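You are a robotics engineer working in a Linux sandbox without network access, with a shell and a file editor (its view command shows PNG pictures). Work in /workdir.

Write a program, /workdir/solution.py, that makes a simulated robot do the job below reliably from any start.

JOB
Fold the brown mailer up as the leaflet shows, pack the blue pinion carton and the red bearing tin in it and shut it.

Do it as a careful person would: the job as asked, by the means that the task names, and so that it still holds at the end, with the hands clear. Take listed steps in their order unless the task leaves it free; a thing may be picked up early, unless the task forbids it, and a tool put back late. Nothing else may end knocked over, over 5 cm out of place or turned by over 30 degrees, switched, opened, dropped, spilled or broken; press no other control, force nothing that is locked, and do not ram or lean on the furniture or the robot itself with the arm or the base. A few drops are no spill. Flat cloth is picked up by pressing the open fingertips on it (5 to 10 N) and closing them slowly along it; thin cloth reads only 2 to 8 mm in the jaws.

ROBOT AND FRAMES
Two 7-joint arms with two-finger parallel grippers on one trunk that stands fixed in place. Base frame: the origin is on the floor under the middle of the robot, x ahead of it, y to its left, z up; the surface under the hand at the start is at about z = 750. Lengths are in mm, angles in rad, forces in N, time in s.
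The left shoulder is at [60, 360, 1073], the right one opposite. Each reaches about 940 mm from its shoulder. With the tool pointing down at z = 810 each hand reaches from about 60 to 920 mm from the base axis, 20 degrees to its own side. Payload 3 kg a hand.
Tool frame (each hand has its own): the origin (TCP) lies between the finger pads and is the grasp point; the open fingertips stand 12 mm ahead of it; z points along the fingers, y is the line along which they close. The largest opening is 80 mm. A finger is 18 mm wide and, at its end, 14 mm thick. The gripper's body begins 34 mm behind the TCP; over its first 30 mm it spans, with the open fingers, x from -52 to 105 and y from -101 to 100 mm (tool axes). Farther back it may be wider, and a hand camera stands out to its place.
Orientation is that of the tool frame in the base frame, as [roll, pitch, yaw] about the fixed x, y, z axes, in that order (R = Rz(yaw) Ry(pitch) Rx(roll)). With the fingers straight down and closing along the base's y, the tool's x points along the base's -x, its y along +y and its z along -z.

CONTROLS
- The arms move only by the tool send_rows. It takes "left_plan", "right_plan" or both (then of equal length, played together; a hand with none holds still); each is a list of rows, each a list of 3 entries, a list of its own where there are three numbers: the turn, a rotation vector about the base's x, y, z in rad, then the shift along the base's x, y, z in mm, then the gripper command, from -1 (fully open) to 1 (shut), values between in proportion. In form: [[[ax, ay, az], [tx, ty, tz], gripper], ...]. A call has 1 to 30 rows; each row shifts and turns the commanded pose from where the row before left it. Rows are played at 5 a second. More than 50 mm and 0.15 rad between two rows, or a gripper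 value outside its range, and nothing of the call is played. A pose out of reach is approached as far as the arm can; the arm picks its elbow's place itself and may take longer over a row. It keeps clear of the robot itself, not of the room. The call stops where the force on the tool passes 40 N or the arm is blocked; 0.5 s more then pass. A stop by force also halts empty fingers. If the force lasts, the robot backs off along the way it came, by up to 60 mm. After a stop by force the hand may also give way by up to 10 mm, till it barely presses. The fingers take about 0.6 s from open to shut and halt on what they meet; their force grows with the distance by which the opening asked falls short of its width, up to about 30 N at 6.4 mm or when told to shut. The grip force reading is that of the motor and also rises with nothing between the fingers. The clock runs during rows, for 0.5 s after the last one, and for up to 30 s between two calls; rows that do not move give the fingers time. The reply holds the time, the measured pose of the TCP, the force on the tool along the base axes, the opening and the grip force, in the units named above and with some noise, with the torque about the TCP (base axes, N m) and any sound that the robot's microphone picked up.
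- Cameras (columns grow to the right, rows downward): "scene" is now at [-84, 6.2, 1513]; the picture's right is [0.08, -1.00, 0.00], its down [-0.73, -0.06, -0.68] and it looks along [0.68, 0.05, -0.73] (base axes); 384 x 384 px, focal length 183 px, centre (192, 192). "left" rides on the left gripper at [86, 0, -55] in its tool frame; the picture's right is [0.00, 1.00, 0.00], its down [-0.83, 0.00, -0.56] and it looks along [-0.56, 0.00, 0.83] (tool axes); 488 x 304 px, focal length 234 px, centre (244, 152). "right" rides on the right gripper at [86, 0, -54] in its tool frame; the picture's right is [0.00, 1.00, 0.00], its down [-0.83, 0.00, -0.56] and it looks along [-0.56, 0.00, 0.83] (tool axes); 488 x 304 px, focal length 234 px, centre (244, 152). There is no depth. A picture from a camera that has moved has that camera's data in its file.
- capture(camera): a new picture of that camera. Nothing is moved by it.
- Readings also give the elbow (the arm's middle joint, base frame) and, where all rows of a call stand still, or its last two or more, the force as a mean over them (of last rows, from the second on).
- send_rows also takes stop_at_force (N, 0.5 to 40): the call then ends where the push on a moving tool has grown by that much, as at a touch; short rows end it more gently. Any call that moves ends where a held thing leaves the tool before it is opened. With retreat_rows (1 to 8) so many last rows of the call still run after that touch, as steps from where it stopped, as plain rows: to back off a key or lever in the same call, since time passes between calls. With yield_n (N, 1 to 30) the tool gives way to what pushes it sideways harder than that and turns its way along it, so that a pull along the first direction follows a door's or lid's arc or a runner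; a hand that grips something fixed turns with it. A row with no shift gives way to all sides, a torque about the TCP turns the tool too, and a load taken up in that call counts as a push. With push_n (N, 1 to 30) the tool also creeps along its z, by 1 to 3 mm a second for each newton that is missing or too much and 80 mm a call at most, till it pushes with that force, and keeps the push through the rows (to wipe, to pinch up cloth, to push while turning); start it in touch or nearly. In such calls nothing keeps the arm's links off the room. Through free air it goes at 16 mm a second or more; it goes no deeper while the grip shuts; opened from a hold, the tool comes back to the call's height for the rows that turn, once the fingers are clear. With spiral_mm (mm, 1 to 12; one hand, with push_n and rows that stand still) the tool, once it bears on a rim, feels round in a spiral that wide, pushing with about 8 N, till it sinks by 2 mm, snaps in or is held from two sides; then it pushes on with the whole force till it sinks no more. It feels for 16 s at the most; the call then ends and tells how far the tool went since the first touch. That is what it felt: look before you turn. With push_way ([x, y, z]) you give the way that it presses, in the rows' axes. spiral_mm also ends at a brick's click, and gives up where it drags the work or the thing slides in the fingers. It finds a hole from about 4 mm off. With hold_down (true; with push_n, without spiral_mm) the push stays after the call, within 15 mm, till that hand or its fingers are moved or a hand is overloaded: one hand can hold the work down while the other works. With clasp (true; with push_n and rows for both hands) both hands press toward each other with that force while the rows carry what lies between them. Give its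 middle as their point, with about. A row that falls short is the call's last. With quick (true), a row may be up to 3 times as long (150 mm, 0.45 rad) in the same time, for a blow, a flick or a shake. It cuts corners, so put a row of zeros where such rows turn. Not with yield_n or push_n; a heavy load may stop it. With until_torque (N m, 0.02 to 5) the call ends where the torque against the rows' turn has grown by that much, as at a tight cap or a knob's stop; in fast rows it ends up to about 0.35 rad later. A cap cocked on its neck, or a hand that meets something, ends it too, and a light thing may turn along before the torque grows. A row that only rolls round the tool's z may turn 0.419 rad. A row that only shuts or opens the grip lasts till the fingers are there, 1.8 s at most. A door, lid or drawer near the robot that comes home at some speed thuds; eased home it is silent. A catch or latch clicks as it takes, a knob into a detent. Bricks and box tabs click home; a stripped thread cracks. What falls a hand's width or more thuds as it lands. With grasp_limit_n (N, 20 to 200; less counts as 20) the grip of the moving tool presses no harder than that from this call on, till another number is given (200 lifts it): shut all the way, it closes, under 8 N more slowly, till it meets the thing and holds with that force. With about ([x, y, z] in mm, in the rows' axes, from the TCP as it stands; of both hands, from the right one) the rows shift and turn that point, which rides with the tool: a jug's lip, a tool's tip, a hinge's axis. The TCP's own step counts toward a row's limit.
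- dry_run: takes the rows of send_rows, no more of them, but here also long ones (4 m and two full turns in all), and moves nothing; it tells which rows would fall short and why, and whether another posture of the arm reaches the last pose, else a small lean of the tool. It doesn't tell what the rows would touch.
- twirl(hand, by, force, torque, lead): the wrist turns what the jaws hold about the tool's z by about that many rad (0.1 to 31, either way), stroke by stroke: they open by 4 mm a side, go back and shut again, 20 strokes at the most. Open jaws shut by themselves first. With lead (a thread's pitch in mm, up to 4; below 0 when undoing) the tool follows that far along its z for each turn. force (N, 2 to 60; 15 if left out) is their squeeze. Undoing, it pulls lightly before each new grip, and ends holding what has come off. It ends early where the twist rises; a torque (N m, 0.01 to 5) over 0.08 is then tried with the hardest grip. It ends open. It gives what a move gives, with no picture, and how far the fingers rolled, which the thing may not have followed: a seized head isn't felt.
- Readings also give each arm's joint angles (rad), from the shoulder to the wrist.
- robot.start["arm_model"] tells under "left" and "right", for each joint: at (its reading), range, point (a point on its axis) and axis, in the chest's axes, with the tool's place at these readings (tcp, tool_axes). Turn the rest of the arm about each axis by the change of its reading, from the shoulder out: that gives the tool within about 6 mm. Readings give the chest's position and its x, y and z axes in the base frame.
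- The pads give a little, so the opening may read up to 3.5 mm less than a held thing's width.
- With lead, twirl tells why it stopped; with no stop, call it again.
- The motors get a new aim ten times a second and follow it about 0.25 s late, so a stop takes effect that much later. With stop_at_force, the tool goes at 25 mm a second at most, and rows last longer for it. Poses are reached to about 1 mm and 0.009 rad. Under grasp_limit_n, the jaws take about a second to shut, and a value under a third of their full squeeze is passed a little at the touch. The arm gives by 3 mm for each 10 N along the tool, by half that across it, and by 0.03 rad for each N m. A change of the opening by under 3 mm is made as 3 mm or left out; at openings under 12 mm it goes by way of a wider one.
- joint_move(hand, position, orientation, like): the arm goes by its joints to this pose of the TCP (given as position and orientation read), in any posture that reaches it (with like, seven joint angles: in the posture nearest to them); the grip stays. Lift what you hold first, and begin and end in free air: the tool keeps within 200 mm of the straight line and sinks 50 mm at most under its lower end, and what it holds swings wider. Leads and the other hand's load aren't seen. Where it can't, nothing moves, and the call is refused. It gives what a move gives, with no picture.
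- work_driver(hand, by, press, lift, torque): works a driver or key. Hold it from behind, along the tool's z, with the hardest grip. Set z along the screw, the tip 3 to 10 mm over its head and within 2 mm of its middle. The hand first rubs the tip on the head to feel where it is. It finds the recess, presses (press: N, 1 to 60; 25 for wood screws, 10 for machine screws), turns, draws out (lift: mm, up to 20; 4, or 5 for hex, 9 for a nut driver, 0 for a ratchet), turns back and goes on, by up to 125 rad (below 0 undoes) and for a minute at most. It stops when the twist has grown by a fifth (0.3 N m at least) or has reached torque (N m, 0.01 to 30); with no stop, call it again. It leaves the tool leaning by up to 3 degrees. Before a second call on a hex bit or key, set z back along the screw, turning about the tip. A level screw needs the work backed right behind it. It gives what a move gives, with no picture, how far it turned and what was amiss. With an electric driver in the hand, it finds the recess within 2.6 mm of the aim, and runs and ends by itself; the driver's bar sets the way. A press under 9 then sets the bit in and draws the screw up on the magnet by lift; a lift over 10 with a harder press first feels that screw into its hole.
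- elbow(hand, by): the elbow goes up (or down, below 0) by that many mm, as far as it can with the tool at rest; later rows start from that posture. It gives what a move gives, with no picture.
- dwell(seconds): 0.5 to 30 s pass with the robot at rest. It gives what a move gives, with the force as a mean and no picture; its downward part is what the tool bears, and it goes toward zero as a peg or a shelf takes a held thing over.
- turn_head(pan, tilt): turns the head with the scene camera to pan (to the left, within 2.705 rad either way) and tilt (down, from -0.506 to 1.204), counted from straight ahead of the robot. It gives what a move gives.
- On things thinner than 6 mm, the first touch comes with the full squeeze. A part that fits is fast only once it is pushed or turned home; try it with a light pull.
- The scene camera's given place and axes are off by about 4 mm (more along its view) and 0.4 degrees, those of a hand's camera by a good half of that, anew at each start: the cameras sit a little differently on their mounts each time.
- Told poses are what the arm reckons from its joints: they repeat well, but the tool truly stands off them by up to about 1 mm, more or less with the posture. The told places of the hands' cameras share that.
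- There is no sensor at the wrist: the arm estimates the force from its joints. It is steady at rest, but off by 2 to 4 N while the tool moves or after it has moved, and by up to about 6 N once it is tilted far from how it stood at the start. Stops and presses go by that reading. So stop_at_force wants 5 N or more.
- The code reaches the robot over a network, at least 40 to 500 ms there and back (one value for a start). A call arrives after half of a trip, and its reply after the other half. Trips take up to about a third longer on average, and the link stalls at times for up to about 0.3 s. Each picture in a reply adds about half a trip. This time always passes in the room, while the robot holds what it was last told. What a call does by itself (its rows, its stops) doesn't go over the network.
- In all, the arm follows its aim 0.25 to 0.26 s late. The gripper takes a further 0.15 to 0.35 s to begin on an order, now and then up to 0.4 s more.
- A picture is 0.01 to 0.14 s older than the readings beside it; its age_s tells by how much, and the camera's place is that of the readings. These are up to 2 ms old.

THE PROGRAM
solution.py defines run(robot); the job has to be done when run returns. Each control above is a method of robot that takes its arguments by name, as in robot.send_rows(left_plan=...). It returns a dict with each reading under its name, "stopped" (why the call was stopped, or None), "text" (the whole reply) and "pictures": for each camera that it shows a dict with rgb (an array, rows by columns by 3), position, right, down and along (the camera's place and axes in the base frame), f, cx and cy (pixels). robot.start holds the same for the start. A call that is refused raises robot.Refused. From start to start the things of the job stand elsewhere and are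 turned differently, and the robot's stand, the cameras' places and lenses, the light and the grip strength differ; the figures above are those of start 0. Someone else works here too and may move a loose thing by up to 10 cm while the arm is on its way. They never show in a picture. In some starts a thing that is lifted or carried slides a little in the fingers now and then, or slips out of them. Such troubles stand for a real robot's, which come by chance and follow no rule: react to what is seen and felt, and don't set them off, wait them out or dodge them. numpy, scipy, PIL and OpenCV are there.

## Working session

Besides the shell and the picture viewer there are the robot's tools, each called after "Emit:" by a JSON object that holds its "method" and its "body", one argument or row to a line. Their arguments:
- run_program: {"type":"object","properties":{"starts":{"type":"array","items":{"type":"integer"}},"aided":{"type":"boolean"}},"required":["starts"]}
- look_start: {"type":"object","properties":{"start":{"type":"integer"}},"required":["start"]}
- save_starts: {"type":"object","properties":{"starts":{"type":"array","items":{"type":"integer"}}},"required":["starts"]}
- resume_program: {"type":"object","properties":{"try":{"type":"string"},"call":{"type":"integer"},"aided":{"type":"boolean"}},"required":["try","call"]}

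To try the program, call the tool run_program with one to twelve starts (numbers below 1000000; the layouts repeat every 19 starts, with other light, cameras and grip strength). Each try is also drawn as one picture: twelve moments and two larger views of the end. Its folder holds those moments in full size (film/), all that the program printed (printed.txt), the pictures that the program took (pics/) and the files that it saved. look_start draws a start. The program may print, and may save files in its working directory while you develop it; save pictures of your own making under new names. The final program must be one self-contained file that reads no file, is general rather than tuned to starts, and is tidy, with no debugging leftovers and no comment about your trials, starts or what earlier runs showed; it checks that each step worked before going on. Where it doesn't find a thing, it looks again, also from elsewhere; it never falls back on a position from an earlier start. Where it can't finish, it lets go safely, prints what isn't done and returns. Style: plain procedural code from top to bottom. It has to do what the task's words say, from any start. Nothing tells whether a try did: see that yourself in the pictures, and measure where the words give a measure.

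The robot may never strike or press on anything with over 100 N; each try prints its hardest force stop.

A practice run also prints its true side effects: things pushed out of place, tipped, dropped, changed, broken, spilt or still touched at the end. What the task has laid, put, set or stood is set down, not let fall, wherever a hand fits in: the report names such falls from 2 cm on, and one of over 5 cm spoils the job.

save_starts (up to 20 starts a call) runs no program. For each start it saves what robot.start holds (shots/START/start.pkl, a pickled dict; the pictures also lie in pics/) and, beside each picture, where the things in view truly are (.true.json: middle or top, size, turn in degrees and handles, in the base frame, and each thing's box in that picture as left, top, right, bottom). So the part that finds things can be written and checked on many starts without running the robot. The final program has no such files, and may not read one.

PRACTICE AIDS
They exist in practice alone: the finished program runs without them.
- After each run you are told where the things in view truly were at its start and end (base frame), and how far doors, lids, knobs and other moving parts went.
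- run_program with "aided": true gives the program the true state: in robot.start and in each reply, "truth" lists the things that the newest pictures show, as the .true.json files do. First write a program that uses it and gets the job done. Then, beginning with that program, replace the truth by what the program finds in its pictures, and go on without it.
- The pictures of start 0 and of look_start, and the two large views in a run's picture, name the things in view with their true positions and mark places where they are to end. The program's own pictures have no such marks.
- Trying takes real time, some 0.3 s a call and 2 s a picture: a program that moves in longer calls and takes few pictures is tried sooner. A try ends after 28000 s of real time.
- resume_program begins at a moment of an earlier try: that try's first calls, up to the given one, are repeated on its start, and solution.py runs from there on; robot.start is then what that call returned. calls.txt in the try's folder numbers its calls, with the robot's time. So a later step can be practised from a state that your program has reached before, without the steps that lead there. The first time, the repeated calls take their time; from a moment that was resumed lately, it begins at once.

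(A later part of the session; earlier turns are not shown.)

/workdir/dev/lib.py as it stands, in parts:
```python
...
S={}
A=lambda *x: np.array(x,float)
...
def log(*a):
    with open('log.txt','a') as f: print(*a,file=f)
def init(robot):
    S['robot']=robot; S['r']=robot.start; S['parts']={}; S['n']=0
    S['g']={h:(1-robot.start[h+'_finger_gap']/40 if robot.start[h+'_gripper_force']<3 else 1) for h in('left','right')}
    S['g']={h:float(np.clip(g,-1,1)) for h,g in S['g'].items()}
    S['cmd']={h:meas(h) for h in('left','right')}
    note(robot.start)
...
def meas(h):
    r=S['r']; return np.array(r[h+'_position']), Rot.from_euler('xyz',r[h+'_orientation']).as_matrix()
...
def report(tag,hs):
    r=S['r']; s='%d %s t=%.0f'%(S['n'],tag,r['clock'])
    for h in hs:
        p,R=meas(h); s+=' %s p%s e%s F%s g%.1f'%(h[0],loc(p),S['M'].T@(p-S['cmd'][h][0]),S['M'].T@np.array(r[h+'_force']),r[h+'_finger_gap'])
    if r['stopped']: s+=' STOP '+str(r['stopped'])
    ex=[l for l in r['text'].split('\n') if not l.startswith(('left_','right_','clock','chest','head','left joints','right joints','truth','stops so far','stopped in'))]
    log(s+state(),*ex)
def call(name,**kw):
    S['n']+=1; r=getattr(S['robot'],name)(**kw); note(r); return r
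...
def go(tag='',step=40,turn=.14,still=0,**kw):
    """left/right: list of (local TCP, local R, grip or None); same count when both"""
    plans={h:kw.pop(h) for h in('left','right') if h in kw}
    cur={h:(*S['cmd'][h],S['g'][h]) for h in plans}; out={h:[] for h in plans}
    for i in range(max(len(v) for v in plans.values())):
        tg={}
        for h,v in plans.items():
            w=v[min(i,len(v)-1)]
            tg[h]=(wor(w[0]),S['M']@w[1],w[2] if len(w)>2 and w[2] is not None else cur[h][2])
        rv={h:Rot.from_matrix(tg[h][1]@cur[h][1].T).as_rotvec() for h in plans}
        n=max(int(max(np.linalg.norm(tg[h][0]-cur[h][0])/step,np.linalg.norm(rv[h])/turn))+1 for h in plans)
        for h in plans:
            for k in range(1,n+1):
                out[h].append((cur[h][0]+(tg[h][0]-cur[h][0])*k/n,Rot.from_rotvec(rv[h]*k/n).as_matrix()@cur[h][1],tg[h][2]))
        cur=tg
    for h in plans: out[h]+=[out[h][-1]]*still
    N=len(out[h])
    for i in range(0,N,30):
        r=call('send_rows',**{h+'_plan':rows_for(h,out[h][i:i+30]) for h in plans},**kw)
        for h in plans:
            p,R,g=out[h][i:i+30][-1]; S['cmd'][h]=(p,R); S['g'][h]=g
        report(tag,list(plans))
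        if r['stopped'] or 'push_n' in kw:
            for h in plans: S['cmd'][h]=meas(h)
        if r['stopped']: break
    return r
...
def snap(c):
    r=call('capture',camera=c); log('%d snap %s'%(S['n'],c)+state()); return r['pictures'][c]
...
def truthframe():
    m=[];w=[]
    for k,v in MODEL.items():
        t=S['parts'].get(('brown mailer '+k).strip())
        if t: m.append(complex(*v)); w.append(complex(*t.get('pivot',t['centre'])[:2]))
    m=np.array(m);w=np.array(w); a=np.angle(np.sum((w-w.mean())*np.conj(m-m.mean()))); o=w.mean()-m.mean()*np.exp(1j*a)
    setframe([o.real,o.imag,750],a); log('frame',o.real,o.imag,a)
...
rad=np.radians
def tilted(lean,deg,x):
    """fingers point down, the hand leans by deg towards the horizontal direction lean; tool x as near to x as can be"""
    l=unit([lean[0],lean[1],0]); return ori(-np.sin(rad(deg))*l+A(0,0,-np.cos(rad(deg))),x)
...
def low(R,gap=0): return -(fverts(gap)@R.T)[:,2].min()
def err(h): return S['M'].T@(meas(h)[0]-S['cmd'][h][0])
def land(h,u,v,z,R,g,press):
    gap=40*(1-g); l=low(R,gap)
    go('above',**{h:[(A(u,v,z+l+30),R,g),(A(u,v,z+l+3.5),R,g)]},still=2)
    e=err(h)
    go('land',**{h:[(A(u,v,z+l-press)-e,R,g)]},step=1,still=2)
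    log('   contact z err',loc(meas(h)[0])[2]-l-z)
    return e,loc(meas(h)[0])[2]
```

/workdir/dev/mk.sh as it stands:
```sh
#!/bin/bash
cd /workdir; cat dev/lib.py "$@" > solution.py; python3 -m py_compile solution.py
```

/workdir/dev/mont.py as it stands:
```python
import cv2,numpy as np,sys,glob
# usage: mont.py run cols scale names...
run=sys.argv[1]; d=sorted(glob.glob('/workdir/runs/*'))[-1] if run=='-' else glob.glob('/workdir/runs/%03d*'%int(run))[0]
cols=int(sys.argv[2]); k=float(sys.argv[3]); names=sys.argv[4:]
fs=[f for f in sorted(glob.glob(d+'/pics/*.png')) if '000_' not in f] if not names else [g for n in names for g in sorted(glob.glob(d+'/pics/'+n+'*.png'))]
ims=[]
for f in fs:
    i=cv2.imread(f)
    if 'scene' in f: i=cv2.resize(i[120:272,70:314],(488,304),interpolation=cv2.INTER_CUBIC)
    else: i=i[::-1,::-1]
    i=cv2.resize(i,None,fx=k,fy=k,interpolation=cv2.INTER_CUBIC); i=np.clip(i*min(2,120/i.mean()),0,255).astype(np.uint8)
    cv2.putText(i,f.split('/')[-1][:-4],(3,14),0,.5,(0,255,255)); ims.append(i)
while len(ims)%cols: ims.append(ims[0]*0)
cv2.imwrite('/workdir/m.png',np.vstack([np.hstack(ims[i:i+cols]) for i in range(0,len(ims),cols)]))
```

Emit:
{"method": "run_program", "body": {
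  "starts": [5],
  "aided": true
}}

```text
start 5: the program ran to its end; ended at 82 s after 44 calls; force stops 1, the hardest at 40 N; side effects: spares mailer is still touched; picture: runs/007_start5/film.png
truly, at the start (base frame, mm): brown mailer middle [434.0, -8.0, 751.0], turned -94.0 degrees; blue pinion carton middle [538.0, 269.0, 759.0], turned 21.0 degrees; brown mailer inside top [438.0, -8.0, 753.0], turned -94.0 degrees; red bearing tin middle [535.0, -203.0, 758.0], turned -56.0 degrees; brown mailer left inner wall middle [447.0, 172.0, 751.0], turned to -0.0 degrees (shut 90.0, open 0.0); brown mailer left wall top middle [444.0, 140.0, 751.0], turned to -0.0 degrees (shut 90.0, open 0.0); brown mailer left back ear middle [521.0, 89.0, 751.0], turned to 0.0 degrees (shut 90.0, open 0.0); brown mailer left outer wall middle [442.0, 106.0, 751.0], turned to -0.0 degrees (shut 90.0, open 0.0); brown mailer left lid wing middle [603.0, 75.0, 751.0], turned to 0.0 degrees (shut 90.0, open 0.0); brown mailer right lid wing middle [589.0, -113.0, 751.0], turned to 0.0 degrees (shut 90.0, open 0.0); parts scale middle [665.0, -500.0, 759.0], turned -90.0 degrees; yellow club t-shirt middle [511.0, 462.0, 802.0], its own corners (two of the hem, then the upper outer ends) [[631.0, 483.0, 805.0], [628.0, 418.0, 800.0], [541.0, 391.0, 801.0], [545.0, 534.0, 803.0]], the middle of its top edge [636.0, 462.0, 799.0], 27% lying open; brown mailer right back ear middle [507.0, -116.0, 751.0], turned to 0.0 degrees (shut 90.0, open 0.0); brown mailer right inner wall middle [421.0, -188.0, 751.0], turned to -0.0 degrees (shut 90.0, open 0.0); brown mailer left front ear middle [361.0, 100.0, 751.0], turned to -0.0 degrees (shut 90.0, open 0.0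); folded yellow club t-shirt middle [531.0, 469.0, 781.0], turned -89.0 degrees
truly, at the end (base frame, mm): brown mailer middle [434.0, -13.0, 751.0], turned -94.0 degrees; blue pinion carton middle [538.0, 269.0, 759.0], turned 21.0 degrees; brown mailer inside top [438.0, -13.0, 753.0], turned -94.0 degrees; red bearing tin middle [535.0, -203.0, 758.0], turned -56.0 degrees; brown mailer front wall middle [353.0, -7.0, 752.0], turned to 0.0 degrees (shut 90.0, open 0.0); brown mailer back wall middle [516.0, -18.0, 751.0], turned to -0.0 degrees (shut 90.0, open 0.0); brown mailer left inner wall middle [446.0, 168.0, 752.0], turned to -0.0 degrees (shut 90.0, open 0.0); brown mailer left wall top middle [444.0, 135.0, 752.0], turned to -0.0 degrees (shut 90.0, open 0.0); brown mailer left outer wall middle [442.0, 101.0, 752.0], turned to 0.5 degrees (shut 90.0, open 0.0); brown mailer right outer wall middle [426.0, -126.0, 752.0], turned to 0.0 degrees (shut 90.0, open 0.0); brown mailer left front ear middle [360.0, 94.0, 758.0], turned to 17.7 degrees (shut 90.0, open 0.0); brown mailer left back ear middle [521.0, 84.0, 752.0], turned to 0.0 degrees (shut 90.0, open 0.0); brown mailer right front ear middle [347.0, -109.0, 752.0], turned to 0.0 degrees (shut 90.0, open 0.0); brown mailer right wall top middle [424.0, -160.0, 752.0], turned to -0.0 degrees (shut 90.0, open 0.0); brown mailer lid middle [596.0, -24.0, 751.0], turned to 0.0 degrees (shut 90.0, open 0.0); brown mailer right inner wall middle [422.0, -193.0, 752.0], turned to -0.0 degrees (shut 90.0, open 0.0)
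truly, parts that move: brown mailer left inner wall turns from 90 (shut) to 0 (open) degrees: -0 at the start, -0 to -0 on the way, -0 at the end; brown mailer left wall top turns from 90 (shut) to 0 (open) degrees: -0 at the start, -0 to -0 on the way, -0 at the end; brown mailer left back ear turns from 90 (shut) to 0 (open) degrees: 0 at the start, 0 to 0 on the way, 0 at the end; brown mailer left outer wall turns from 90 (shut) to 0 (open) degrees: -0 at the start, -0 to 0.5 on the way, 0.5 at the end; brown mailer left lid wing turns from 90 (shut) to 0 (open) degrees: 0 at the start, 0 to 0 on the way, 0 at the end; brown mailer right lid wing turns from 90 (shut) to 0 (open) degrees: 0 at the start, 0 to 0 on the way, 0 at the end; brown mailer right back ear turns from 90 (shut) to 0 (open) degrees: 0 at the start, 0 to 0 on the way, 0 at the end; brown mailer right inner wall turns from 90 (shut) to 0 (open) degrees: -0 at the start, -0 to -0 on the way, -0 at the end
```

```bash
cd /workdir; d=$(ls -d runs/*|tail -1); cat $d/log.txt; python3 dev/mont.py - 3 1
```

```text
frame 433.85247684593963 -7.84448559563474 -0.06987140238916781
1 pre t=3 l p[ -0.4 229.8 149.9] e[-0.4 -0.2 -0.1] F[-0.1  0.1  0.2] g0.0 r p[ -1.1 -49.4 100.1] e[-1.1  0.6  0.1] F[-0.7 -0.1  0.5] g64.0 | 0 -0 1 y0 t0
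2 above t=6 r p[-0.4 -0.3 21.2] e[-0.4 -0.3 -0.1] F[-0.2 -0.   1.1] g64.0 | 0 -0 1 y0 t0
3 land t=9 r p[-0.3  0.  18. ] e[-0.7 -0.3  7.1] F[-1.9 -1.1 17.7] g64.0 | 0 -0 1 y0 t0
   contact z err 0.2076951545867356
4 snap left | 0 -0 1 y0 t0
5 above t=12 l p[-77.4 142.5  15.5] e[-1.4 -0.3  0. ] F[-0.7  0.6  0.3] g0.0 | 0 -0 1 y0 t0
6 land t=15 l p[-75.7 143.1  12.3] e[-1.1 -0.   0.8] F[0.4 0.9 1.1] g0.0 | 0 -0 1 y0 t0
   contact z err 0.2999999999999545
7 r t=16 l p[-76.1 142.1  12.8] e[-1.4 -0.   0. ] F[-1.   0.9 -0.3] g0.0 | 0 -0 1 y0 t0
8 r1 t=19 l p[-76.1 138.   13.4] e[-1.5 -0.1  0.6] F[-0.3  1.2 -0.1] g0.0 | 0 -0 1 y0 t0
9 r-1 t=21 l p[-76.2 136.2  13.5] e[-1.6  0.   0.7] F[0.3 2.3 0.2] g0.0 | 0 -0 1 y0 t0
10 r-2 t=22 l p[-76.2 136.1  13.5] e[-1.6  0.9  0.7] F[0.4 4.2 0.2] g0.0 | 0 -0 1 y0 t0
11 r-3 t=24 l p[-76.2 136.   13.5] e[-1.6  1.8  0.7] F[0.1 6.9 0.8] g0.0 | 0 -0 1 y0 t0
12 r-4 t=26 l p[-76.4 135.6  13.5] e[-1.8  2.5  0.7] F[-0.5  8.7  1.5] g0.0 | 0 -0 1 y0 t0
13 a1 t=27 l p[-76.5 135.5  13.5] e[-1.9  2.4 -0.1] F[-0.7  8.5  1.4] g0.0 | 0 -0 1 y0 t0
14 a2 t=28 l p[-76.5 135.3  14.1] e[-1.9  2.3 -0.2] F[-0.1  8.9  0.2] g0.0 lfe=1 | 0 -0 1 y0 t0
15 a3 t=30 l p[-76.5 135.2  14.3] e[-1.9  2.2 -0.8] F[-1.7  9.   0.1] g0.0 lfe=1 | 0 -0 1 y0 t0
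16 a5 t=31 l p[-76.7 135.1  16.2] e[-2.1  2.2 -0.4] F[-2.   8.8  0.1] g0.0 lfe=3 | 0 -0 1 y0 t0
17 a8 t=33 l p[-76.5 134.7  18.3] e[-1.9  2.  -0.6] F[-2.3  8.8  0.6] g0.0 lfe=6 | 0 -0 1 y0 t0
18 a12 t=35 l p[-76.4 134.1  21.6] e[-1.8  2.  -0.3] F[-2.3  8.4  0.7] g0.0 lfe=10 | 0 -1 1 y0 t0
19 a20 t=37 l p[-76.1 132.6  28.1] e[-1.5  2.1  0.3] F[-1.5  7.5  0.4] g0.0 lfe=18 | 0 -1 1 y0 t0
20 a30 t=39 l p[-76.2 129.6  35.3] e[-1.6  2.4  0.5] F[-0.5  8.3  2.2] g0.0 lfe=27 | 0 -1 1 y0 t0
21 a45 t=41 l p[-75.9 122.6  45.7] e[-1.3  2.4  1.8] F[-1.9  8.7  5. ] g0.0 lfe=42 | 0 -1 1 y0 t0
22 snap left lfe=42 | 0 -1 1 y0 t0
23 away t=44 l p[-76.7 120.1  97.9] e[-2.1  0.2  0.5] F[ 0.1  1.2 -0.8] g0.0 lfe=18 | 0 -1 1 y0 t0
24 above t=46 l p[ 26.4 225.4  16.3] e[-1.6 -0.4  0.8] F[-0.2 -1.1  0.1] g0.0 lfe=18 | 0 -1 1 y0 t0
25 land t=49 l p[ 28.1 225.5  12.3] e[-1.6 -0.7  1.6] F[-1.1 -1.4  1.7] g0.0 lfe=18 | 0 -1 1 y0 t0
   contact z err 0.2999999999999545
26 r t=50 l p[ 28.1 224.3  12.2] e[-1.6 -0.9  0.2] F[-0.8 -0.5 -0.6] g0.0 lfe=18 | 0 -1 1 y0 t0
27 r1 t=52 l p[ 28.1 220.4  12.9] e[-1.5 -0.7  0.9] F[-0.5 -0.   0.4] g0.0 lfe=18 | 0 -1 1 y0 t0
28 r-1 t=54 l p[ 27.9 219.7  12.6] e[-1.8  0.6  0.6] F[-0.2 -0.2  0.3] g0.0 STOP stopped in row 3 (left hand): the force on the tool passed its limit at 40 N (the readings are from after the stop); the commanded pose is now the measured one lfe=18 | 0 -1 1 y0 t0
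29 r-2 t=56 l p[ 29.3 219.2  12.3] e[-0.3  1.1  0.3] F[-1.1  2.6  3.7] g0.0 lfe=18 | 0 -1 1 y0 t0
30 r-3 t=58 l p[ 29.7 217.8  12.3] e[0.1 0.6 0.3] F[-0.8  3.2  3.1] g0.0 lfe=18 | 0 -1 1 y0 t0
31 r-4 t=60 l p[ 29.7 217.8  12.3] e[0.1 1.6 0.3] F[-1.4  3.6  3.3] g0.0 lfe=18 | 0 -1 1 y0 t0
32 r-5 t=61 l p[ 30.2 216.7  12.4] e[0.6 1.5 0.4] F[-0.7  3.8  3.4] g0.0 lfe=18 | 0 -2 1 y0 t0
33 r-6 t=63 l p[ 29.9 215.3  12.3] e[0.3 1.1 0.3] F[-1.8  3.6  4. ] g0.0 lfe=18 | 0 -4 1 y0 t0
34 a1 t=64 l p[ 30.  214.4  12.4] e[ 0.3  0.2 -0.5] F[-0.6  1.3  0.6] g0.0 lfe=18 | 1 -5 1 y0 t0
35 a2 t=66 l p[ 30.  214.2  13.5] e[ 0.3  0.  -0.4] F[-0.5  0.4  0.4] g0.0 lfe=18 | 1 -5 1 y0 t0
36 a3 t=67 l p[ 29.9 214.4  14.7] e[ 0.2  0.3 -0.1] F[-0.6  0.2  0.6] g0.0 lfe=18 | 1 -5 1 y0 t0
37 a5 t=69 l p[ 29.8 214.2  16.3] e[ 0.1  0.3 -0.4] F[-0.6  0.1 -0.2] g0.0 lfe=18 | 1 -5 1 y0 t0
38 a8 t=70 l p[ 29.9 213.4  19.1] e[ 0.3 -0.3 -0.4] F[-0.1  0.3 -0.1] g0.0 lfe=18 | 1 -5 1 y0 t0
39 a12 t=72 l p[ 29.8 213.2  22.7] e[ 0.2  0.3 -0.5] F[-0.4  0.9  0.1] g0.0 lfe=18 | 1 -5 1 y0 t0
40 a20 t=74 l p[ 30.3 211.2  30.2] e[ 0.7  0.3 -0.3] F[ 0.6  0.6 -0.9] g0.0 lfe=18 | 1 -5 1 y0 t0
41 a30 t=76 l p[ 29.6 207.2  38.9] e[-0.1  0.3 -0.1] F[-0.6  1.  -0.3] g0.0 lfe=18 | 1 -5 1 y0 t0
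42 a45 t=79 l p[ 29.9 198.5  49.6] e[ 0.2  0.2 -0.6] F[ 1.   0.5 -0.2] g0.0 lfe=18 | 1 -5 1 y0 t0
43 snap left lfe=18 | 1 -5 1 y0 t0
44 away t=82 l p[ 29.6 191.   96.7] e[-0.   0.   0.1] F[-0.9  0.2  0.8] g0.0 lfe=18 | 1 -5 1 y0 t0
```

View /workdir/m.png

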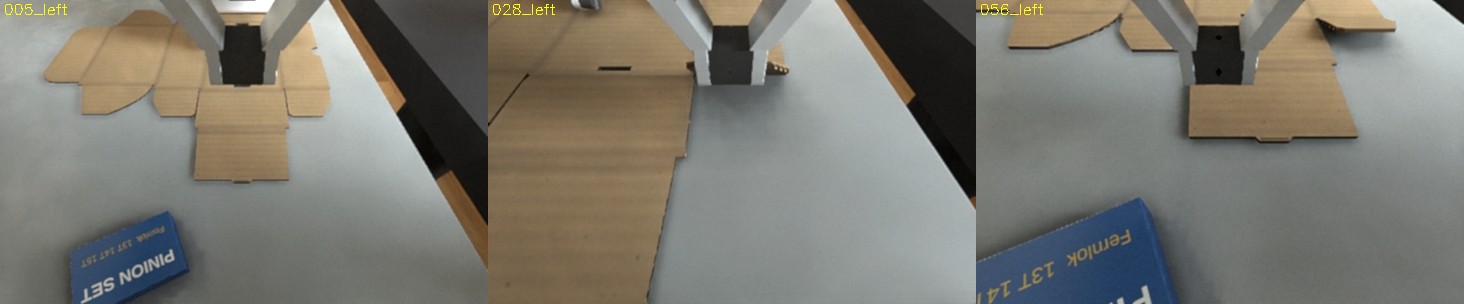

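```bash
cd /workdir; cat > dev/geo.py <<'E'

from scipy.spatial import cKDTree, ConvexHull
def _surf(v,d=6):
    v=np.array(v,float); out=[]
    for t in v[ConvexHull(v).simplices]:
        n=int(max(np.linalg.norm(t[i]-t[i-1]) for i in range(3))/d)+1
        out+=[t[0]+(t[1]-t[0])*i/n+(t[2]-t[0])*j/n for i in range(n+1) for j in range(n+1-i)]
    return np.unique(np.round(np.array(out)/4)*4,axis=0)
def _cyl(r,z0,z1): return [[r*np.cos(a),r*np.sin(a),z] for a in np.arange(12)*np.pi/6 for z in(z0,z1)]
BODYV=[[[sx*x,sy*y,z] for sx in(1,-1) for sy in(1,-1) for x,y,z in((20,60,-34),(16,100,-34),(20,103,-44),(32,60,-64),(22,103,-95),(32,50,-100))],
  [[93+a,b,-60+c] for a in(-18,18) for b in(-15,15) for c in(-18,18)],[[x,y,z+c] for x,z in((30,-88),(90,-62)) for y in(-6,6) for c in(-6,6)],
  _cyl(46,-105,-265),_cyl(40,-115,-150)+[[62,62,-115],[62,62,-150],[62,-62,-115],[62,-62,-150]]]
BODY=np.vstack([_surf(v) for v in BODYV])
FINGV=[[x*sx,y,z] for sx in(1,-1) for x,y,z in((8.8,0,12),(8.8,14,12),(10.5,0,-34),(10.5,26,-34),(10.5,26,-26))]
FING=_surf(FINGV,4)
def handpts(p,R,g):
    f=FING+A(0,20*(1-g),0); return np.vstack([BODY,f,f*A(1,-1,1)])@R.T+p
def clearance(a,b):
    return cKDTree(handpts(*a)).query(handpts(*b),distance_upper_bound=60)[0].min()
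E
python3 - <<'E'
s=open('/workdir/dev/lib.py').read()
s=s.replace("""    N=len(out[h])
""","""    N=len(out[h])
    if S.get('check',True):
        w=99
        for i in sorted(set(list(range(0,N,2))+[N-1])):
            q=[out[k][i] if k in out else (*S['cmd'][k],S['g'][k]) for k in('left','right')]
            w=min(w,clearance(*q))
        if w<12: log('   CLEARANCE',tag,w)
        if w<3: raise RuntimeError('hands would meet at '+tag)
""")
s=s.replace("""            for h in plans: S['cmd'][h]=meas(h)
""","""            for h in (('left','right') if r['stopped'] and 'limit' in r['stopped'] else plans): S['cmd'][h]=meas(h)
""")
s=s.replace("s+=' STOP '+str(r['stopped'])","s+=' STOP '+str(r['stopped']).replace('(the readings are from after the stop)','').replace('the commanded pose is now the measured one','reset').replace('the force on the tool passed its','')")
open('/workdir/dev/lib.py','w').write(s)
E
sed -i 's#cat dev/lib.py#cat dev/lib.py dev/geo.py#' dev/mk.sh
cat > dev/e5.py <<'E'

def run(robot):
    init(robot); truthframe()
    H=tilted([0,-1],35,[0,-1,0])
    L=tilted([0,1],0,[0,1,0]); g=.7; off=8.8
    go('pre',right=[(A(0,-50,100),H,-.6)],left=[(A(0,230,150),L,g)])
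    land('right',0,-15,3,H,-.6,8)
    snap('left')
    u,hv,r0=-76,80,48
    e,z0=land('left',u,hv+r0+off+6,0,L,g,0.5)
    def P(r,a): return (A(u,hv+r*np.cos(rad(a))+off,z0+.5+r*np.sin(rad(a)))-e,L,g)
    go('r',left=[P(r0+1,0)],step=3)
    go('r',left=[P(r0-4,0)],step=1,still=1)
    go('lift',left=[P(r0-4,a) for a in range(3,46,3)],step=4,still=1)
    def Q(a,r=36):
        a=rad(a); return (A(u,hv+r*np.cos(a)+1.5*np.sin(a)+(off if a<np.pi/2 else off),13.5+r*np.sin(a)-1.5*np.cos(a))-e,L,g)
    go('back',left=[(A(u,140,40),L,g)],step=8,still=3)
    go('back',left=[(A(u,140,18),L,g)],step=8,still=3)
    for amax in [60,90,110,130,150,170]:
        go('fold%d'%amax,left=[Q(a) for a in range(15,amax+1,5)],step=6,still=3)
        go('back',left=[Q(a) for a in range(amax,14,-10)],step=8,still=3)
    call('dwell',seconds=10); report('dwell',['left'])
    go('fold',left=[Q(a) for a in range(15,171,10)],step=8,still=3)
    call('dwell',seconds=10); report('dwell',['left'])
    go('back',left=[Q(a) for a in range(170,14,-10)],step=8,still=3)
    snap('left')
    go('away',left=[P(90,15),P(120,50)],still=2)
    u,hv,r0=28,151,60
    e,z0=land('left',u,hv+r0+off+6,0,L,g,0.5)
    go('r',left=[P(r0+1,0)],step=3)
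    go('r',left=[P(r0-4,0)],step=1,still=1)
    for k in range(3): go('lift',left=[P(r0-4,a+15*k) for a in range(3,16,3)],step=4,still=1)
    snap('left')
    go('away',left=[P(80,45),P(90,70)],still=2)
E
dev/mk.sh dev/e5.py
```

```text
(no output)
```

Emit:
{"method": "run_program", "body": {
  "starts": [5],
  "aided": true
}}

```text
start 5: the program ran to its end; ended at 142 s after 40 calls; force stops 1, the hardest at 40 N; side effects: spares mailer is still touched; picture: runs/008_start5/film.png
truly, at the start (base frame, mm): brown mailer middle [434.0, -8.0, 751.0], turned -94.0 degrees; blue pinion carton middle [538.0, 269.0, 759.0], turned 21.0 degrees; brown mailer inside top [438.0, -8.0, 753.0], turned -94.0 degrees; red bearing tin middle [535.0, -203.0, 758.0], turned -56.0 degrees; brown mailer left inner wall middle [447.0, 172.0, 751.0], turned to -0.0 degrees (shut 90.0, open 0.0); brown mailer left wall top middle [444.0, 140.0, 751.0], turned to -0.0 degrees (shut 90.0, open 0.0); brown mailer left back ear middle [521.0, 89.0, 751.0], turned to 0.0 degrees (shut 90.0, open 0.0); brown mailer left outer wall middle [442.0, 106.0, 751.0], turned to -0.0 degrees (shut 90.0, open 0.0); brown mailer left lid wing middle [603.0, 75.0, 751.0], turned to 0.0 degrees (shut 90.0, open 0.0); brown mailer right lid wing middle [589.0, -113.0, 751.0], turned to 0.0 degrees (shut 90.0, open 0.0); parts scale middle [665.0, -500.0, 759.0], turned -90.0 degrees; yellow club t-shirt middle [511.0, 462.0, 802.0], its own corners (two of the hem, then the upper outer ends) [[631.0, 483.0, 805.0], [628.0, 418.0, 800.0], [541.0, 391.0, 801.0], [545.0, 534.0, 803.0]], the middle of its top edge [636.0, 462.0, 799.0], 27% lying open; brown mailer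 right back ear middle [507.0, -116.0, 751.0], turned to 0.0 degrees (shut 90.0, open 0.0); brown mailer right inner wall middle [421.0, -188.0, 751.0], turned to -0.0 degrees (shut 90.0, open 0.0); brown mailer left front ear middle [361.0, 100.0, 751.0], turned to -0.0 degrees (shut 90.0, open 0.0); folded yellow club t-shirt middle [531.0, 469.0, 781.0], turned -89.0 degrees
truly, at the end (base frame, mm): brown mailer middle [435.0, -12.0, 751.0], turned -93.0 degrees; blue pinion carton middle [538.0, 269.0, 759.0], turned 21.0 degrees; brown mailer inside top [439.0, -13.0, 753.0], turned -93.0 degrees; brown mailer front wall middle [354.0, -8.0, 752.0], turned to 0.0 degrees (shut 90.0, open 0.0); brown mailer back wall middle [517.0, -17.0, 751.0], turned to 0.0 degrees (shut 90.0, open 0.0); brown mailer left inner wall middle [445.0, 168.0, 753.0], turned to 0.4 degrees (shut 90.0, open 0.0); brown mailer right outer wall middle [429.0, -126.0, 752.0], turned to 0.0 degrees (shut 90.0, open 0.0); brown mailer left wall top middle [443.0, 135.0, 752.0], turned to 0.6 degrees (shut 90.0, open 0.0); brown mailer right front ear middle [349.0, -110.0, 752.0], turned to 0.0 degrees (shut 90.0, open 0.0); brown mailer left outer wall middle [441.0, 101.0, 752.0], turned to 0.6 degrees (shut 90.0, open 0.0); brown mailer left front ear middle [360.0, 94.0, 752.0], turned to 1.1 degrees (shut 90.0, open 0.0); brown mailer left back ear middle [521.0, 86.0, 752.0], turned to 0.0 degrees (shut 90.0, open 0.0); brown mailer lid middle [597.0, -21.0, 751.0], turned to -0.0 degrees (shut 90.0, open 0.0); brown mailer right inner wall middle [426.0, -193.0, 752.0], turned to -0.0 degrees (shut 90.0, open 0.0); brown mailer left lid wing middle [602.0, 73.0, 751.0], turned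 to 0.0 degrees (shut 90.0, open 0.0); brown mailer tuck flap middle [674.0, -25.0, 751.0], turned to -0.0 degrees (shut 90.0, open 0.0)
truly, parts that move: brown mailer left inner wall turns from 90 (shut) to 0 (open) degrees: -0 at the start, -0 to 0.4 on the way, 0.4 at the end; brown mailer left wall top turns from 90 (shut) to 0 (open) degrees: -0 at the start, -0 to 0.6 on the way, 0.6 at the end; brown mailer left back ear turns from 90 (shut) to 0 (open) degrees: 0 at the start, 0 to 0 on the way, 0 at the end; brown mailer left outer wall turns from 90 (shut) to 0 (open) degrees: -0 at the start, -0 to 0.6 on the way, 0.6 at the end; brown mailer left lid wing turns from 90 (shut) to 0 (open) degrees: 0 at the start, 0 to 0 on the way, 0 at the end; brown mailer right lid wing turns from 90 (shut) to 0 (open) degrees: 0 at the start, 0 to 0 on the way, 0 at the end; brown mailer right back ear turns from 90 (shut) to 0 (open) degrees: 0 at the start, 0 to 0 on the way, 0 at the end; brown mailer right inner wall turns from 90 (shut) to 0 (open) degrees: -0 at the start, -0 to -0 on the way, -0 at the end
```

```bash
cd /workdir; d=$(ls -d runs/*|tail -1); cat $d/log.txt
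```

```text
frame 433.85247684593963 -7.84448559563474 -0.06987140238916781
1 pre t=3 l p[ -0.6 230.4 149.9] e[-0.6  0.4 -0.1] F[-0.5 -0.1 -0.1] g11.9 r p[ -0.8 -49.4  99.9] e[-0.8  0.6 -0.1] F[-0.7  0.2  0.5] g64.0 | 0 -0 1 y0 t0
2 above t=6 r p[ -0.2 -15.1  21.4] e[-0.2 -0.1  0. ] F[-0.1 -0.3  1.2] g64.0 | 0 -0 1 y0 t0
3 land t=9 r p[ -0.3 -15.2  18. ] e[-0.5 -0.3  8.1] F[-4.2 -2.5 23.5] g63.7 | 0 -0 1 y0 t0
   contact z err 0.12270282864288973
4 snap left | 0 -0 1 y0 t0
5 above t=13 l p[-77.3 143.   16.1] e[-1.3  0.2  0.6] F[0.3 0.5 0.4] g11.9 | 0 -0 1 y0 t0
6 land t=15 l p[-76.  142.7  12.3] e[-1.3  0.1  1.4] F[ 0.4  0.7 -0.2] g11.9 STOP stopped in row 7 (left hand):  limit at 40 N ; reset | 0 -0 1 y0 t0
   contact z err 0.2999999999999545
7 r t=16 l p[-74.7 137.8  12.6] e[0.  0.2 0.4] F[ 0.   1.  -0.5] g11.9 | 0 -0 1 y0 t0
8 r t=19 l p[-75.2 133.   12.6] e[-0.5  0.4  0.4] F[-0.5  2.2 -0.2] g11.9 | 0 -2 1 y1 t0
9 lift t=23 l p[-74.8 119.2  43.6] e[-0.1 -0.5  0.3] F[0.1 0.8 0.1] g11.9 lfe=1 | 0 -2 1 y1 t0
10 back t=25 l p[-76.  140.4  40. ] e[-0.   0.4  0. ] F[ 0.2  0.2 -0.2] g11.9 lfe=1 | 0 -2 1 y1 t0
11 back t=27 l p[-76.6 139.8  18.3] e[-0.6 -0.2  0.3] F[-0.3  1.2  0.4] g11.9 lfe=1 | 0 -2 1 y1 t0
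12 fold60 t=31 l p[-74.9 108.4  43.3] e[-0.2  0.5 -0. ] F[-0.5  0.2  0.3] g11.9 lfe=1 | 1 -2 1 y1 t0
13 back t=34 l p[-74.7 123.7  24.2] e[0.  0.8 0.4] F[-0.4  0.6 -0.4] g11.9 lfe=1 | 1 -2 1 y1 t0
14 fold90 t=39 l p[-74.8  90.6  48.9] e[-0.1  0.5  0. ] F[ 0.  -0.2 -0.9] g11.9 lfe=1 | 1 -2 1 y1 t0
15 back t=42 l p[-75.2 123.7  24.1] e[-0.5  0.8  0.3] F[-0.6 -0.3  0.9] g11.9 lfe=1 | 1 -2 1 y1 t0
16 fold110 t=48 l p[-74.9  78.6  47.2] e[-0.2  0.9 -0. ] F[-0.9  0.2 -1.2] g11.9 lfe=1 | 1 -2 1 y1 t0
17 back t=52 l p[-75.4 124.1  23.5] e[-0.7  1.1 -0.3] F[ 0.2  0.4 -0.2] g11.9 lfe=1 | 1 -2 1 y1 t0
18 fold130 t=58 l p[-75.7  67.6  41.2] e[-1.   1.  -0.2] F[-0.2  1.7  0.6] g11.9 lfe=1 | 1 -2 1 y1 t0
19 back t=62 l p[-75.1 123.9  23.7] e[-0.4  1.  -0.1] F[-0.   0.5 -0.5] g11.9 lfe=1 | 1 -2 1 y1 t0
20 fold150 t=69 l p[-75.4  60.   32.5] e[-0.8  1.8  0.3] F[-0.6  0.5 -1.1] g11.9 lfe=1 | 1 -2 1 y1 t0
21 fold150 t=70 l p[-75.3  60.   32.5] e[-0.7  1.9  0.3] F[-0.6  0.5 -1.1] g11.9 lfe=1 | 1 -2 1 y1 t0
22 back t=75 l p[-75.4 124.4  24.3] e[-0.7  1.4  0.5] F[-0.2  0.8  0.2] g11.9 lfe=1 | 1 -2 1 y1 t0
23 fold170 t=82 l p[-75.3  57.   26.3] e[-0.6  1.7 -0.3] F[-0.6  0.7 -0.2] g11.9 lfe=1 | 1 -2 1 y1 t0
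24 fold170 t=84 l p[-75.8  54.8  20.7] e[-1.1  1.4  0.1] F[-0.3  1.  -0.5] g11.9 lfe=1 | 1 -2 1 y1 t0
25 back t=89 l p[-76.2 124.9  24.1] e[-1.5  2.   0.3] F[ 0.1 -0.5 -0.6] g11.9 lfe=1 | 1 -2 1 y1 t0
26 dwell t=100 l p[-76.1 124.9  24.1] e[-1.4  2.   0.3] F[ 0.1 -0.5 -0.6] g11.9 lfe=1 | 1 -2 1 y1 t0
27 fold t=105 l p[-75.3  55.9  23.8] e[-0.7  1.7  0.1] F[-0.1 -0.3  0.9] g11.9 lfe=1 | 1 -2 1 y1 t0
28 dwell t=116 l p[-75.3  55.9  23.8] e[-0.7  1.7  0.1] F[-0.2 -0.3  0.7] g11.9 lfe=1 | 1 -2 1 y1 t0
29 back t=121 l p[-75.1 124.4  24.2] e[-0.4  1.5  0.4] F[-1.6 -0.4  0.2] g11.9 lfe=1 | 1 -2 1 y1 t0
30 snap left lfe=1 | 1 -2 1 y1 t0
31 away t=124 l p[-75.6 167.4 105. ] e[-0.9  1.6  0.9] F[0.4 2.1 0.2] g11.9 lfe=1 | 1 -2 1 y1 t0
32 above t=126 l p[ 27.3 227.9  16.4] e[-0.7  2.1  0.9] F[-0.1  0.1 -0.7] g11.9 lfe=1 | 1 -2 1 y1 t0
33 land t=129 l p[ 28.2 225.5  12.3] e[-0.5  1.8  1.7] F[-0.   0.4  2.7] g11.9 lfe=1 | 1 -2 1 y1 t0
   contact z err 0.2999999999999545
34 r t=130 l p[ 27.6 220.5  12.2] e[-1.1  1.8  0.3] F[ 0.4  0.3 -0.6] g11.9 lfe=1 | 1 -2 1 y1 t0
35 r t=132 l p[ 27.4 215.5  12.6] e[-1.3  1.8  0.7] F[ 0.2  2.1 -1.6] g11.9 lfe=1 | 1 -4 1 y1 t0
36 lift t=135 l p[ 27.9 213.4  26.7] e[-0.8  1.6  0.3] F[ 0.5  0.9 -0.6] g11.9 lfe=1 lO=1 lT=1 | 2 -5 1 y1 t0
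37 lift t=137 l p[ 27.9 207.7  40.9] e[-0.8  1.5  1. ] F[ 0.3  0.8 -0.6] g11.9 lfe=1 lO=1 lT=1 | 2 -5 1 y1 t0
38 lift t=139 l p[ 28.  199.4  52.3] e[-0.7  2.1  0.8] F[-1.1  0.3 -1.1] g11.9 lfe=1 lO=1 lT=1 | 2 -5 1 y1 t0
39 snap left lfe=1 lO=1 lT=1 | 2 -5 1 y1 t0
40 away t=142 l p[ 27.8 190.3  97. ] e[-0.9  1.8  0.5] F[-0.6  0.1  0.6] g11.9 lfe=1 lO=1 lT=1 | 1 -4 1 y1 t0
```

```bash
cd /workdir; cat >> dev/geo.py <<'E'
def settle(spec,tag='settle'):
    """spec: hand -> (u,v,surface z,R,g,press mm). Lands the hands and presses."""
    hs=list(spec); T={h:A(s[0],s[1],s[2]+low(s[3],40*(1-s[4]))) for h,s in spec.items()}
    go('above',**{h:[(T[h]+A(0,0,25),spec[h][3],spec[h][4]),(T[h]+A(0,0,3),spec[h][3],spec[h][4])] for h in hs},still=2)
    e={h:err(h) for h in hs}
    for k in range(4):
        r=go(tag,**{h:[(T[h]-e[h]-A(0,0,min(1.5,spec[h][5])),spec[h][3],spec[h][4])] for h in hs},step=.7)
        if not r['stopped']: break
        for h in hs: e[h]=e[h]*0
    if max(s[5] for s in spec.values())>1.5:
        go('press',**{h:[(T[h]-e[h]-A(0,0,spec[h][5]),spec[h][3],spec[h][4])] for h in hs},step=2)
    return e
def variant():
    P=np.array([[379,-49],[529,60],[555,49],[437,77],[456,66],[434,-8],[526,-29],[375,25],[544,1],[551,0],[470,17],[567,-16],[439,-45],[474,-69],[470,34],[512,77],[558,-18],[412,-20],[423,59]])
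    return int(np.argmin(np.linalg.norm(P-S['o'][:2],axis=1)))
E
cat > dev/e6.py <<'E'

def run(robot):
    init(robot); truthframe(); var=variant()
    H=tilted([0,-1],35,[0,-1,0])
    L=tilted([0,1],0,[0,1,0]); g=.7; off=8.8
    go('pre',right=[(A(0,-50,100),H,-.6)],left=[(A(0,230,150),L,g)])
    snap('left')
    u,hv,r0=(-76,80,48) if var==5 else (28,151,60)
    e=settle({'right':(0,-15,3,H,-.6,8),'left':(u,hv+r0+off+5,0,L,g,1)})['left']
    def P(r,a,dz=0): return (A(u,hv+r*np.cos(rad(a))+off,12+dz+r*np.sin(rad(a)))-e,L,g)
    go('r',left=[P(r0-4,0,-.5)],step=1.5,still=1)
    if var==5:
        go('lift',left=[P(r0-4,a) for a in range(3,46,3)],step=4,still=1)
        def Q(a,r=36):
            a=rad(a); return (A(u,hv+r*np.cos(a)+1.5*np.sin(a)+off,13.5+r*np.sin(a)-1.5*np.cos(a))-e,L,g)
        go('back',left=[(A(u,140,40),L,g),(A(u,140,18),L,g)],step=8,still=1)
        for amax in [70,100,130,150,170]:
            go('fold%d'%amax,left=[Q(a) for a in range(20,amax+1,10)],step=8,still=1)
            go('back',left=[Q(a) for a in range(amax,14,-20)],step=15,still=1)
        call('dwell',seconds=5); report('dwell',['left'])
        go('fold',left=[Q(a) for a in range(20,171,15)],step=12,still=1)
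        call('dwell',seconds=5); report('dwell',['left'])
        go('back',left=[Q(a) for a in range(170,14,-20)],step=15,still=1)
        snap('left')
    else:
        for k in range(3): go('lift',left=[P(r0-4,a+15*k) for a in range(3,16,3)],step=4,still=1)
        snap('left')
        go('back',left=[(A(u,235,55),L,g),(A(u,235,18),L,g)],step=12,still=1)
        for v in [190,170,150,130,110]:
            go('push',left=[(A(u,v+9,25),L,g)],step=8,still=1)
        snap('left')
        go('back',left=[(A(u,235,25),L,g)],step=12,still=1)
        snap('left')
E
dev/mk.sh dev/e6.py
```

```text
(no output)
```

Emit:
{"method": "run_program", "body": {
  "starts": [5,12],
  "aided": true
}}

```text
start 5: the program ran to its end; ended at 69 s after 23 calls; force stops 1, the hardest at 40 N; side effects: spares mailer is still touched; picture: runs/009_start5/film.png
truly, at the start (base frame, mm): brown mailer middle [434.0, -8.0, 751.0], turned -94.0 degrees; blue pinion carton middle [538.0, 269.0, 759.0], turned 21.0 degrees; brown mailer inside top [438.0, -8.0, 753.0], turned -94.0 degrees; red bearing tin middle [535.0, -203.0, 758.0], turned -56.0 degrees; brown mailer left inner wall middle [447.0, 172.0, 751.0], turned to -0.0 degrees (shut 90.0, open 0.0); brown mailer left wall top middle [444.0, 140.0, 751.0], turned to -0.0 degrees (shut 90.0, open 0.0); brown mailer left back ear middle [521.0, 89.0, 751.0], turned to 0.0 degrees (shut 90.0, open 0.0); brown mailer left outer wall middle [442.0, 106.0, 751.0], turned to -0.0 degrees (shut 90.0, open 0.0); brown mailer left lid wing middle [603.0, 75.0, 751.0], turned to 0.0 degrees (shut 90.0, open 0.0); brown mailer right lid wing middle [589.0, -113.0, 751.0], turned to 0.0 degrees (shut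 90.0, open 0.0); parts scale middle [665.0, -500.0, 759.0], turned -90.0 degrees; yellow club t-shirt middle [511.0, 462.0, 802.0], its own corners (two of the hem, then the upper outer ends) [[631.0, 483.0, 805.0], [628.0, 418.0, 800.0], [541.0, 391.0, 801.0], [545.0, 534.0, 803.0]], the middle of its top edge [636.0, 462.0, 799.0], 27% lying open; brown mailer right back ear middle [507.0, -116.0, 751.0], turned to 0.0 degrees (shut 90.0, open 0.0); brown mailer right inner wall middle [421.0, -188.0, 751.0], turned to -0.0 degrees (shut 90.0, open 0.0); brown mailer left front ear middle [361.0, 100.0, 751.0], turned to -0.0 degrees (shut 90.0, open 0.0); folded yellow club t-shirt middle [531.0, 469.0, 781.0], turned -89.0 degrees
truly, at the end (base frame, mm): brown mailer middle [436.0, -11.0, 751.0], turned -93.0 degrees; blue pinion carton middle [538.0, 269.0, 759.0], turned 21.0 degrees; brown mailer inside top [440.0, -11.0, 753.0], turned -93.0 degrees; brown mailer left front ear middle [361.0, 96.0, 752.0], turned to 1.0 degrees (shut 90.0, open 0.0); brown mailer left outer wall middle [442.0, 103.0, 751.0], turned to 0.0 degrees (shut 90.0, open 0.0); brown mailer front wall middle [354.0, -7.0, 752.0], turned to 0.0 degrees (shut 90.0, open 0.0); brown mailer left wall top middle [443.0, 137.0, 751.0], turned to -0.0 degrees (shut 90.0, open 0.0); brown mailer back wall middle [518.0, -15.0, 751.0], turned to 0.0 degrees (shut 90.0, open 0.0); brown mailer left inner wall middle [445.0, 170.0, 751.0], turned to -0.0 degrees (shut 90.0, open 0.0); brown mailer right outer wall middle [430.0, -125.0, 751.0], turned to 0.0 degrees (shut 90.0, open 0.0); brown mailer right front ear middle [350.0, -109.0, 752.0], turned to 0.0 degrees (shut 90.0, open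 0.0); brown mailer left back ear middle [521.0, 87.0, 752.0], turned to 0.0 degrees (shut 90.0, open 0.0); brown mailer lid middle [598.0, -20.0, 751.0], turned to -0.0 degrees (shut 90.0, open 0.0); brown mailer right inner wall middle [426.0, -192.0, 751.0], turned to -0.0 degrees (shut 90.0, open 0.0); brown mailer left lid wing middle [603.0, 75.0, 751.0], turned to 0.0 degrees (shut 90.0, open 0.0); brown mailer tuck flap middle [674.0, -24.0, 751.0], turned to 0.0 degrees (shut 90.0, open 0.0)
truly, parts that move: brown mailer left inner wall turns from 90 (shut) to 0 (open) degrees: -0 at the start, -0 to -0 on the way, -0 at the end; brown mailer left wall top turns from 90 (shut) to 0 (open) degrees: -0 at the start, -0 to -0 on the way, -0 at the end; brown mailer left back ear turns from 90 (shut) to 0 (open) degrees: 0 at the start, 0 to 0 on the way, 0 at the end; brown mailer left outer wall turns from 90 (shut) to 0 (open) degrees: -0 at the start, -0 to -0 on the way, 0 at the end; brown mailer left lid wing turns from 90 (shut) to 0 (open) degrees: 0 at the start, 0 to 0 on the way, 0 at the end; brown mailer right lid wing turns from 90 (shut) to 0 (open) degrees: 0 at the start, 0 to 0 on the way, 0 at the end; brown mailer right back ear turns from 90 (shut) to 0 (open) degrees: 0 at the start, 0 to 0 on the way, 0 at the end; brown mailer right inner wall turns from 90 (shut) to 0 (open) degrees: -0 at the start, -0 to -0 on the way, -0 at the end

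start 12: the program ran to its end; ended at 32 s after 19 calls; force stops 1, the hardest at 40 N; side effects: spares mailer is still touched; spares mailer left side is still touched; picture: runs/009_start12/film.png
truly, at the start (base frame, mm): brown mailer middle [439.0, -45.0, 751.0], turned -79.0 degrees; blue pinion carton middle [525.0, 243.0, 759.0], turned -1.0 degrees; brown mailer inside top [443.0, -44.0, 753.0], turned -79.0 degrees; red bearing tin middle [568.0, -238.0, 758.0], turned -78.0 degrees; brown mailer right inner wall middle [473.0, -222.0, 751.0], turned to -0.0 degrees (shut 90.0, open 0.0); brown mailer right wall top middle [467.0, -190.0, 751.0], turned to -0.0 degrees (shut 90.0, open 0.0); brown mailer right outer wall middle [461.0, -157.0, 751.0], turned to -0.0 degrees (shut 90.0, open 0.0); brown mailer right back ear middle [538.0, -130.0, 751.0], turned to 0.0 degrees (shut 90.0, open 0.0); brown mailer left lid wing middle [580.0, 79.0, 751.0], turned to 0.0 degrees (shut 90.0, open 0.0); brown mailer right lid wing middle [616.0, -106.0, 751.0], turned to 0.0 degrees (shut 90.0, open 0.0); brown mailer right front ear middle [379.0, -161.0, 751.0], turned to -0.0 degrees (shut 90.0, open 0.0); yellow club t-shirt middle [511.0, 412.0, 802.0], its own corners (two of the hem, then the upper outer ends) [[631.0, 433.0, 805.0], [628.0, 368.0, 800.0], [541.0, 341.0, 801.0], [545.0, 484.0, 803.0]], the middle of its top edge [636.0, 412.0, 799.0], 27% lying open; brown mailer left back ear middle [498.0, 71.0, 751.0], turned to 0.0 degrees (shut 90.0, open 0.0); brown mailer back wall middle [520.0, -29.0, 751.0], turned to -0.0 degrees (shut 90.0, open 0.0); folded yellow club t-shirt middle [531.0, 419.0, 781.0], turned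 -89.0 degrees; mailer leaflet middle [870.0, 95.0, 883.0], turned -91.0 degrees
truly, at the end (base frame, mm): brown mailer middle [470.0, -142.0, 751.0], turned -76.0 degrees; blue pinion carton middle [525.0, 243.0, 759.0], turned -1.0 degrees; brown mailer left outer wall middle [442.0, -31.0, 752.0], turned to 0.0 degrees (shut 90.0, open 0.0); brown mailer left wall top middle [433.0, 2.0, 752.0], turned to -0.0 degrees (shut 90.0, open 0.0); brown mailer left front ear middle [366.0, -62.0, 752.0], turned to 0.0 degrees (shut 90.0, open 0.0); brown mailer left back ear middle [523.0, -23.0, 752.0], turned to 0.0 degrees (shut 90.0, open 0.0); brown mailer left inner wall middle [425.0, 33.0, 758.0], turned to 13.3 degrees (shut 90.0, open 0.0); brown mailer front wall middle [391.0, -162.0, 752.0], turned to 0.2 degrees (shut 90.0, open 0.0); brown mailer back wall middle [549.0, -121.0, 751.0], turned to 0.0 degrees (shut 90.0, open 0.0); brown mailer left lid wing middle [604.0, -10.0, 752.0], turned to 0.0 degrees (shut 90.0, open 0.0); brown mailer lid middle [627.0, -102.0, 751.0], turned to -0.0 degrees (shut 90.0, open 0.0); brown mailer right outer wall middle [498.0, -252.0, 752.0], turned to -0.0 degrees (shut 90.0, open 0.0); brown mailer right front ear middle [417.0, -261.0, 752.0], turned to 0.1 degrees (shut 90.0, open 0.0); yellow club t-shirt middle [511.0, 412.0, 802.0], its own corners (two of the hem, then the upper outer ends) [[631.0, 433.0, 805.0], [628.0, 368.0, 800.0], [541.0, 341.0, 801.0], [545.0, 484.0, 803.0]], the middle of its top edge [636.0, 412.0, 799.0], 27% lying open; folded yellow club t-shirt middle [529.0, 411.0, 760.0], turned -91.0 degrees; folded yellow club t-shirt middle [531.0, 419.0, 781.0], turned -89.0 degrees
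truly, parts that move: brown mailer right inner wall turns from 90 (shut) to 0 (open) degrees: -0 at the start, -0 to -0 on the way, -0 at the end; brown mailer right wall top turns from 90 (shut) to 0 (open) degrees: -0 at the start, -0 to 0.1 on the way, 0.1 at the end; brown mailer right outer wall turns from 90 (shut) to 0 (open) degrees: -0 at the start, -0 to 0.2 on the way, -0 at the end; brown mailer right back ear turns from 90 (shut) to 0 (open) degrees: 0 at the start, 0 to 0.1 on the way, 0.1 at the end; brown mailer left lid wing turns from 90 (shut) to 0 (open) degrees: 0 at the start, 0 to 0 on the way, 0 at the end; brown mailer right lid wing turns from 90 (shut) to 0 (open) degrees: 0 at the start, 0 to 0 on the way, 0 at the end; brown mailer right front ear turns from 90 (shut) to 0 (open) degrees: -0 at the start, -0 to 0.1 on the way, 0.1 at the end; brown mailer left back ear turns from 90 (shut) to 0 (open) degrees: 0 at the start, 0 to 0 on the way, 0 at the end
```

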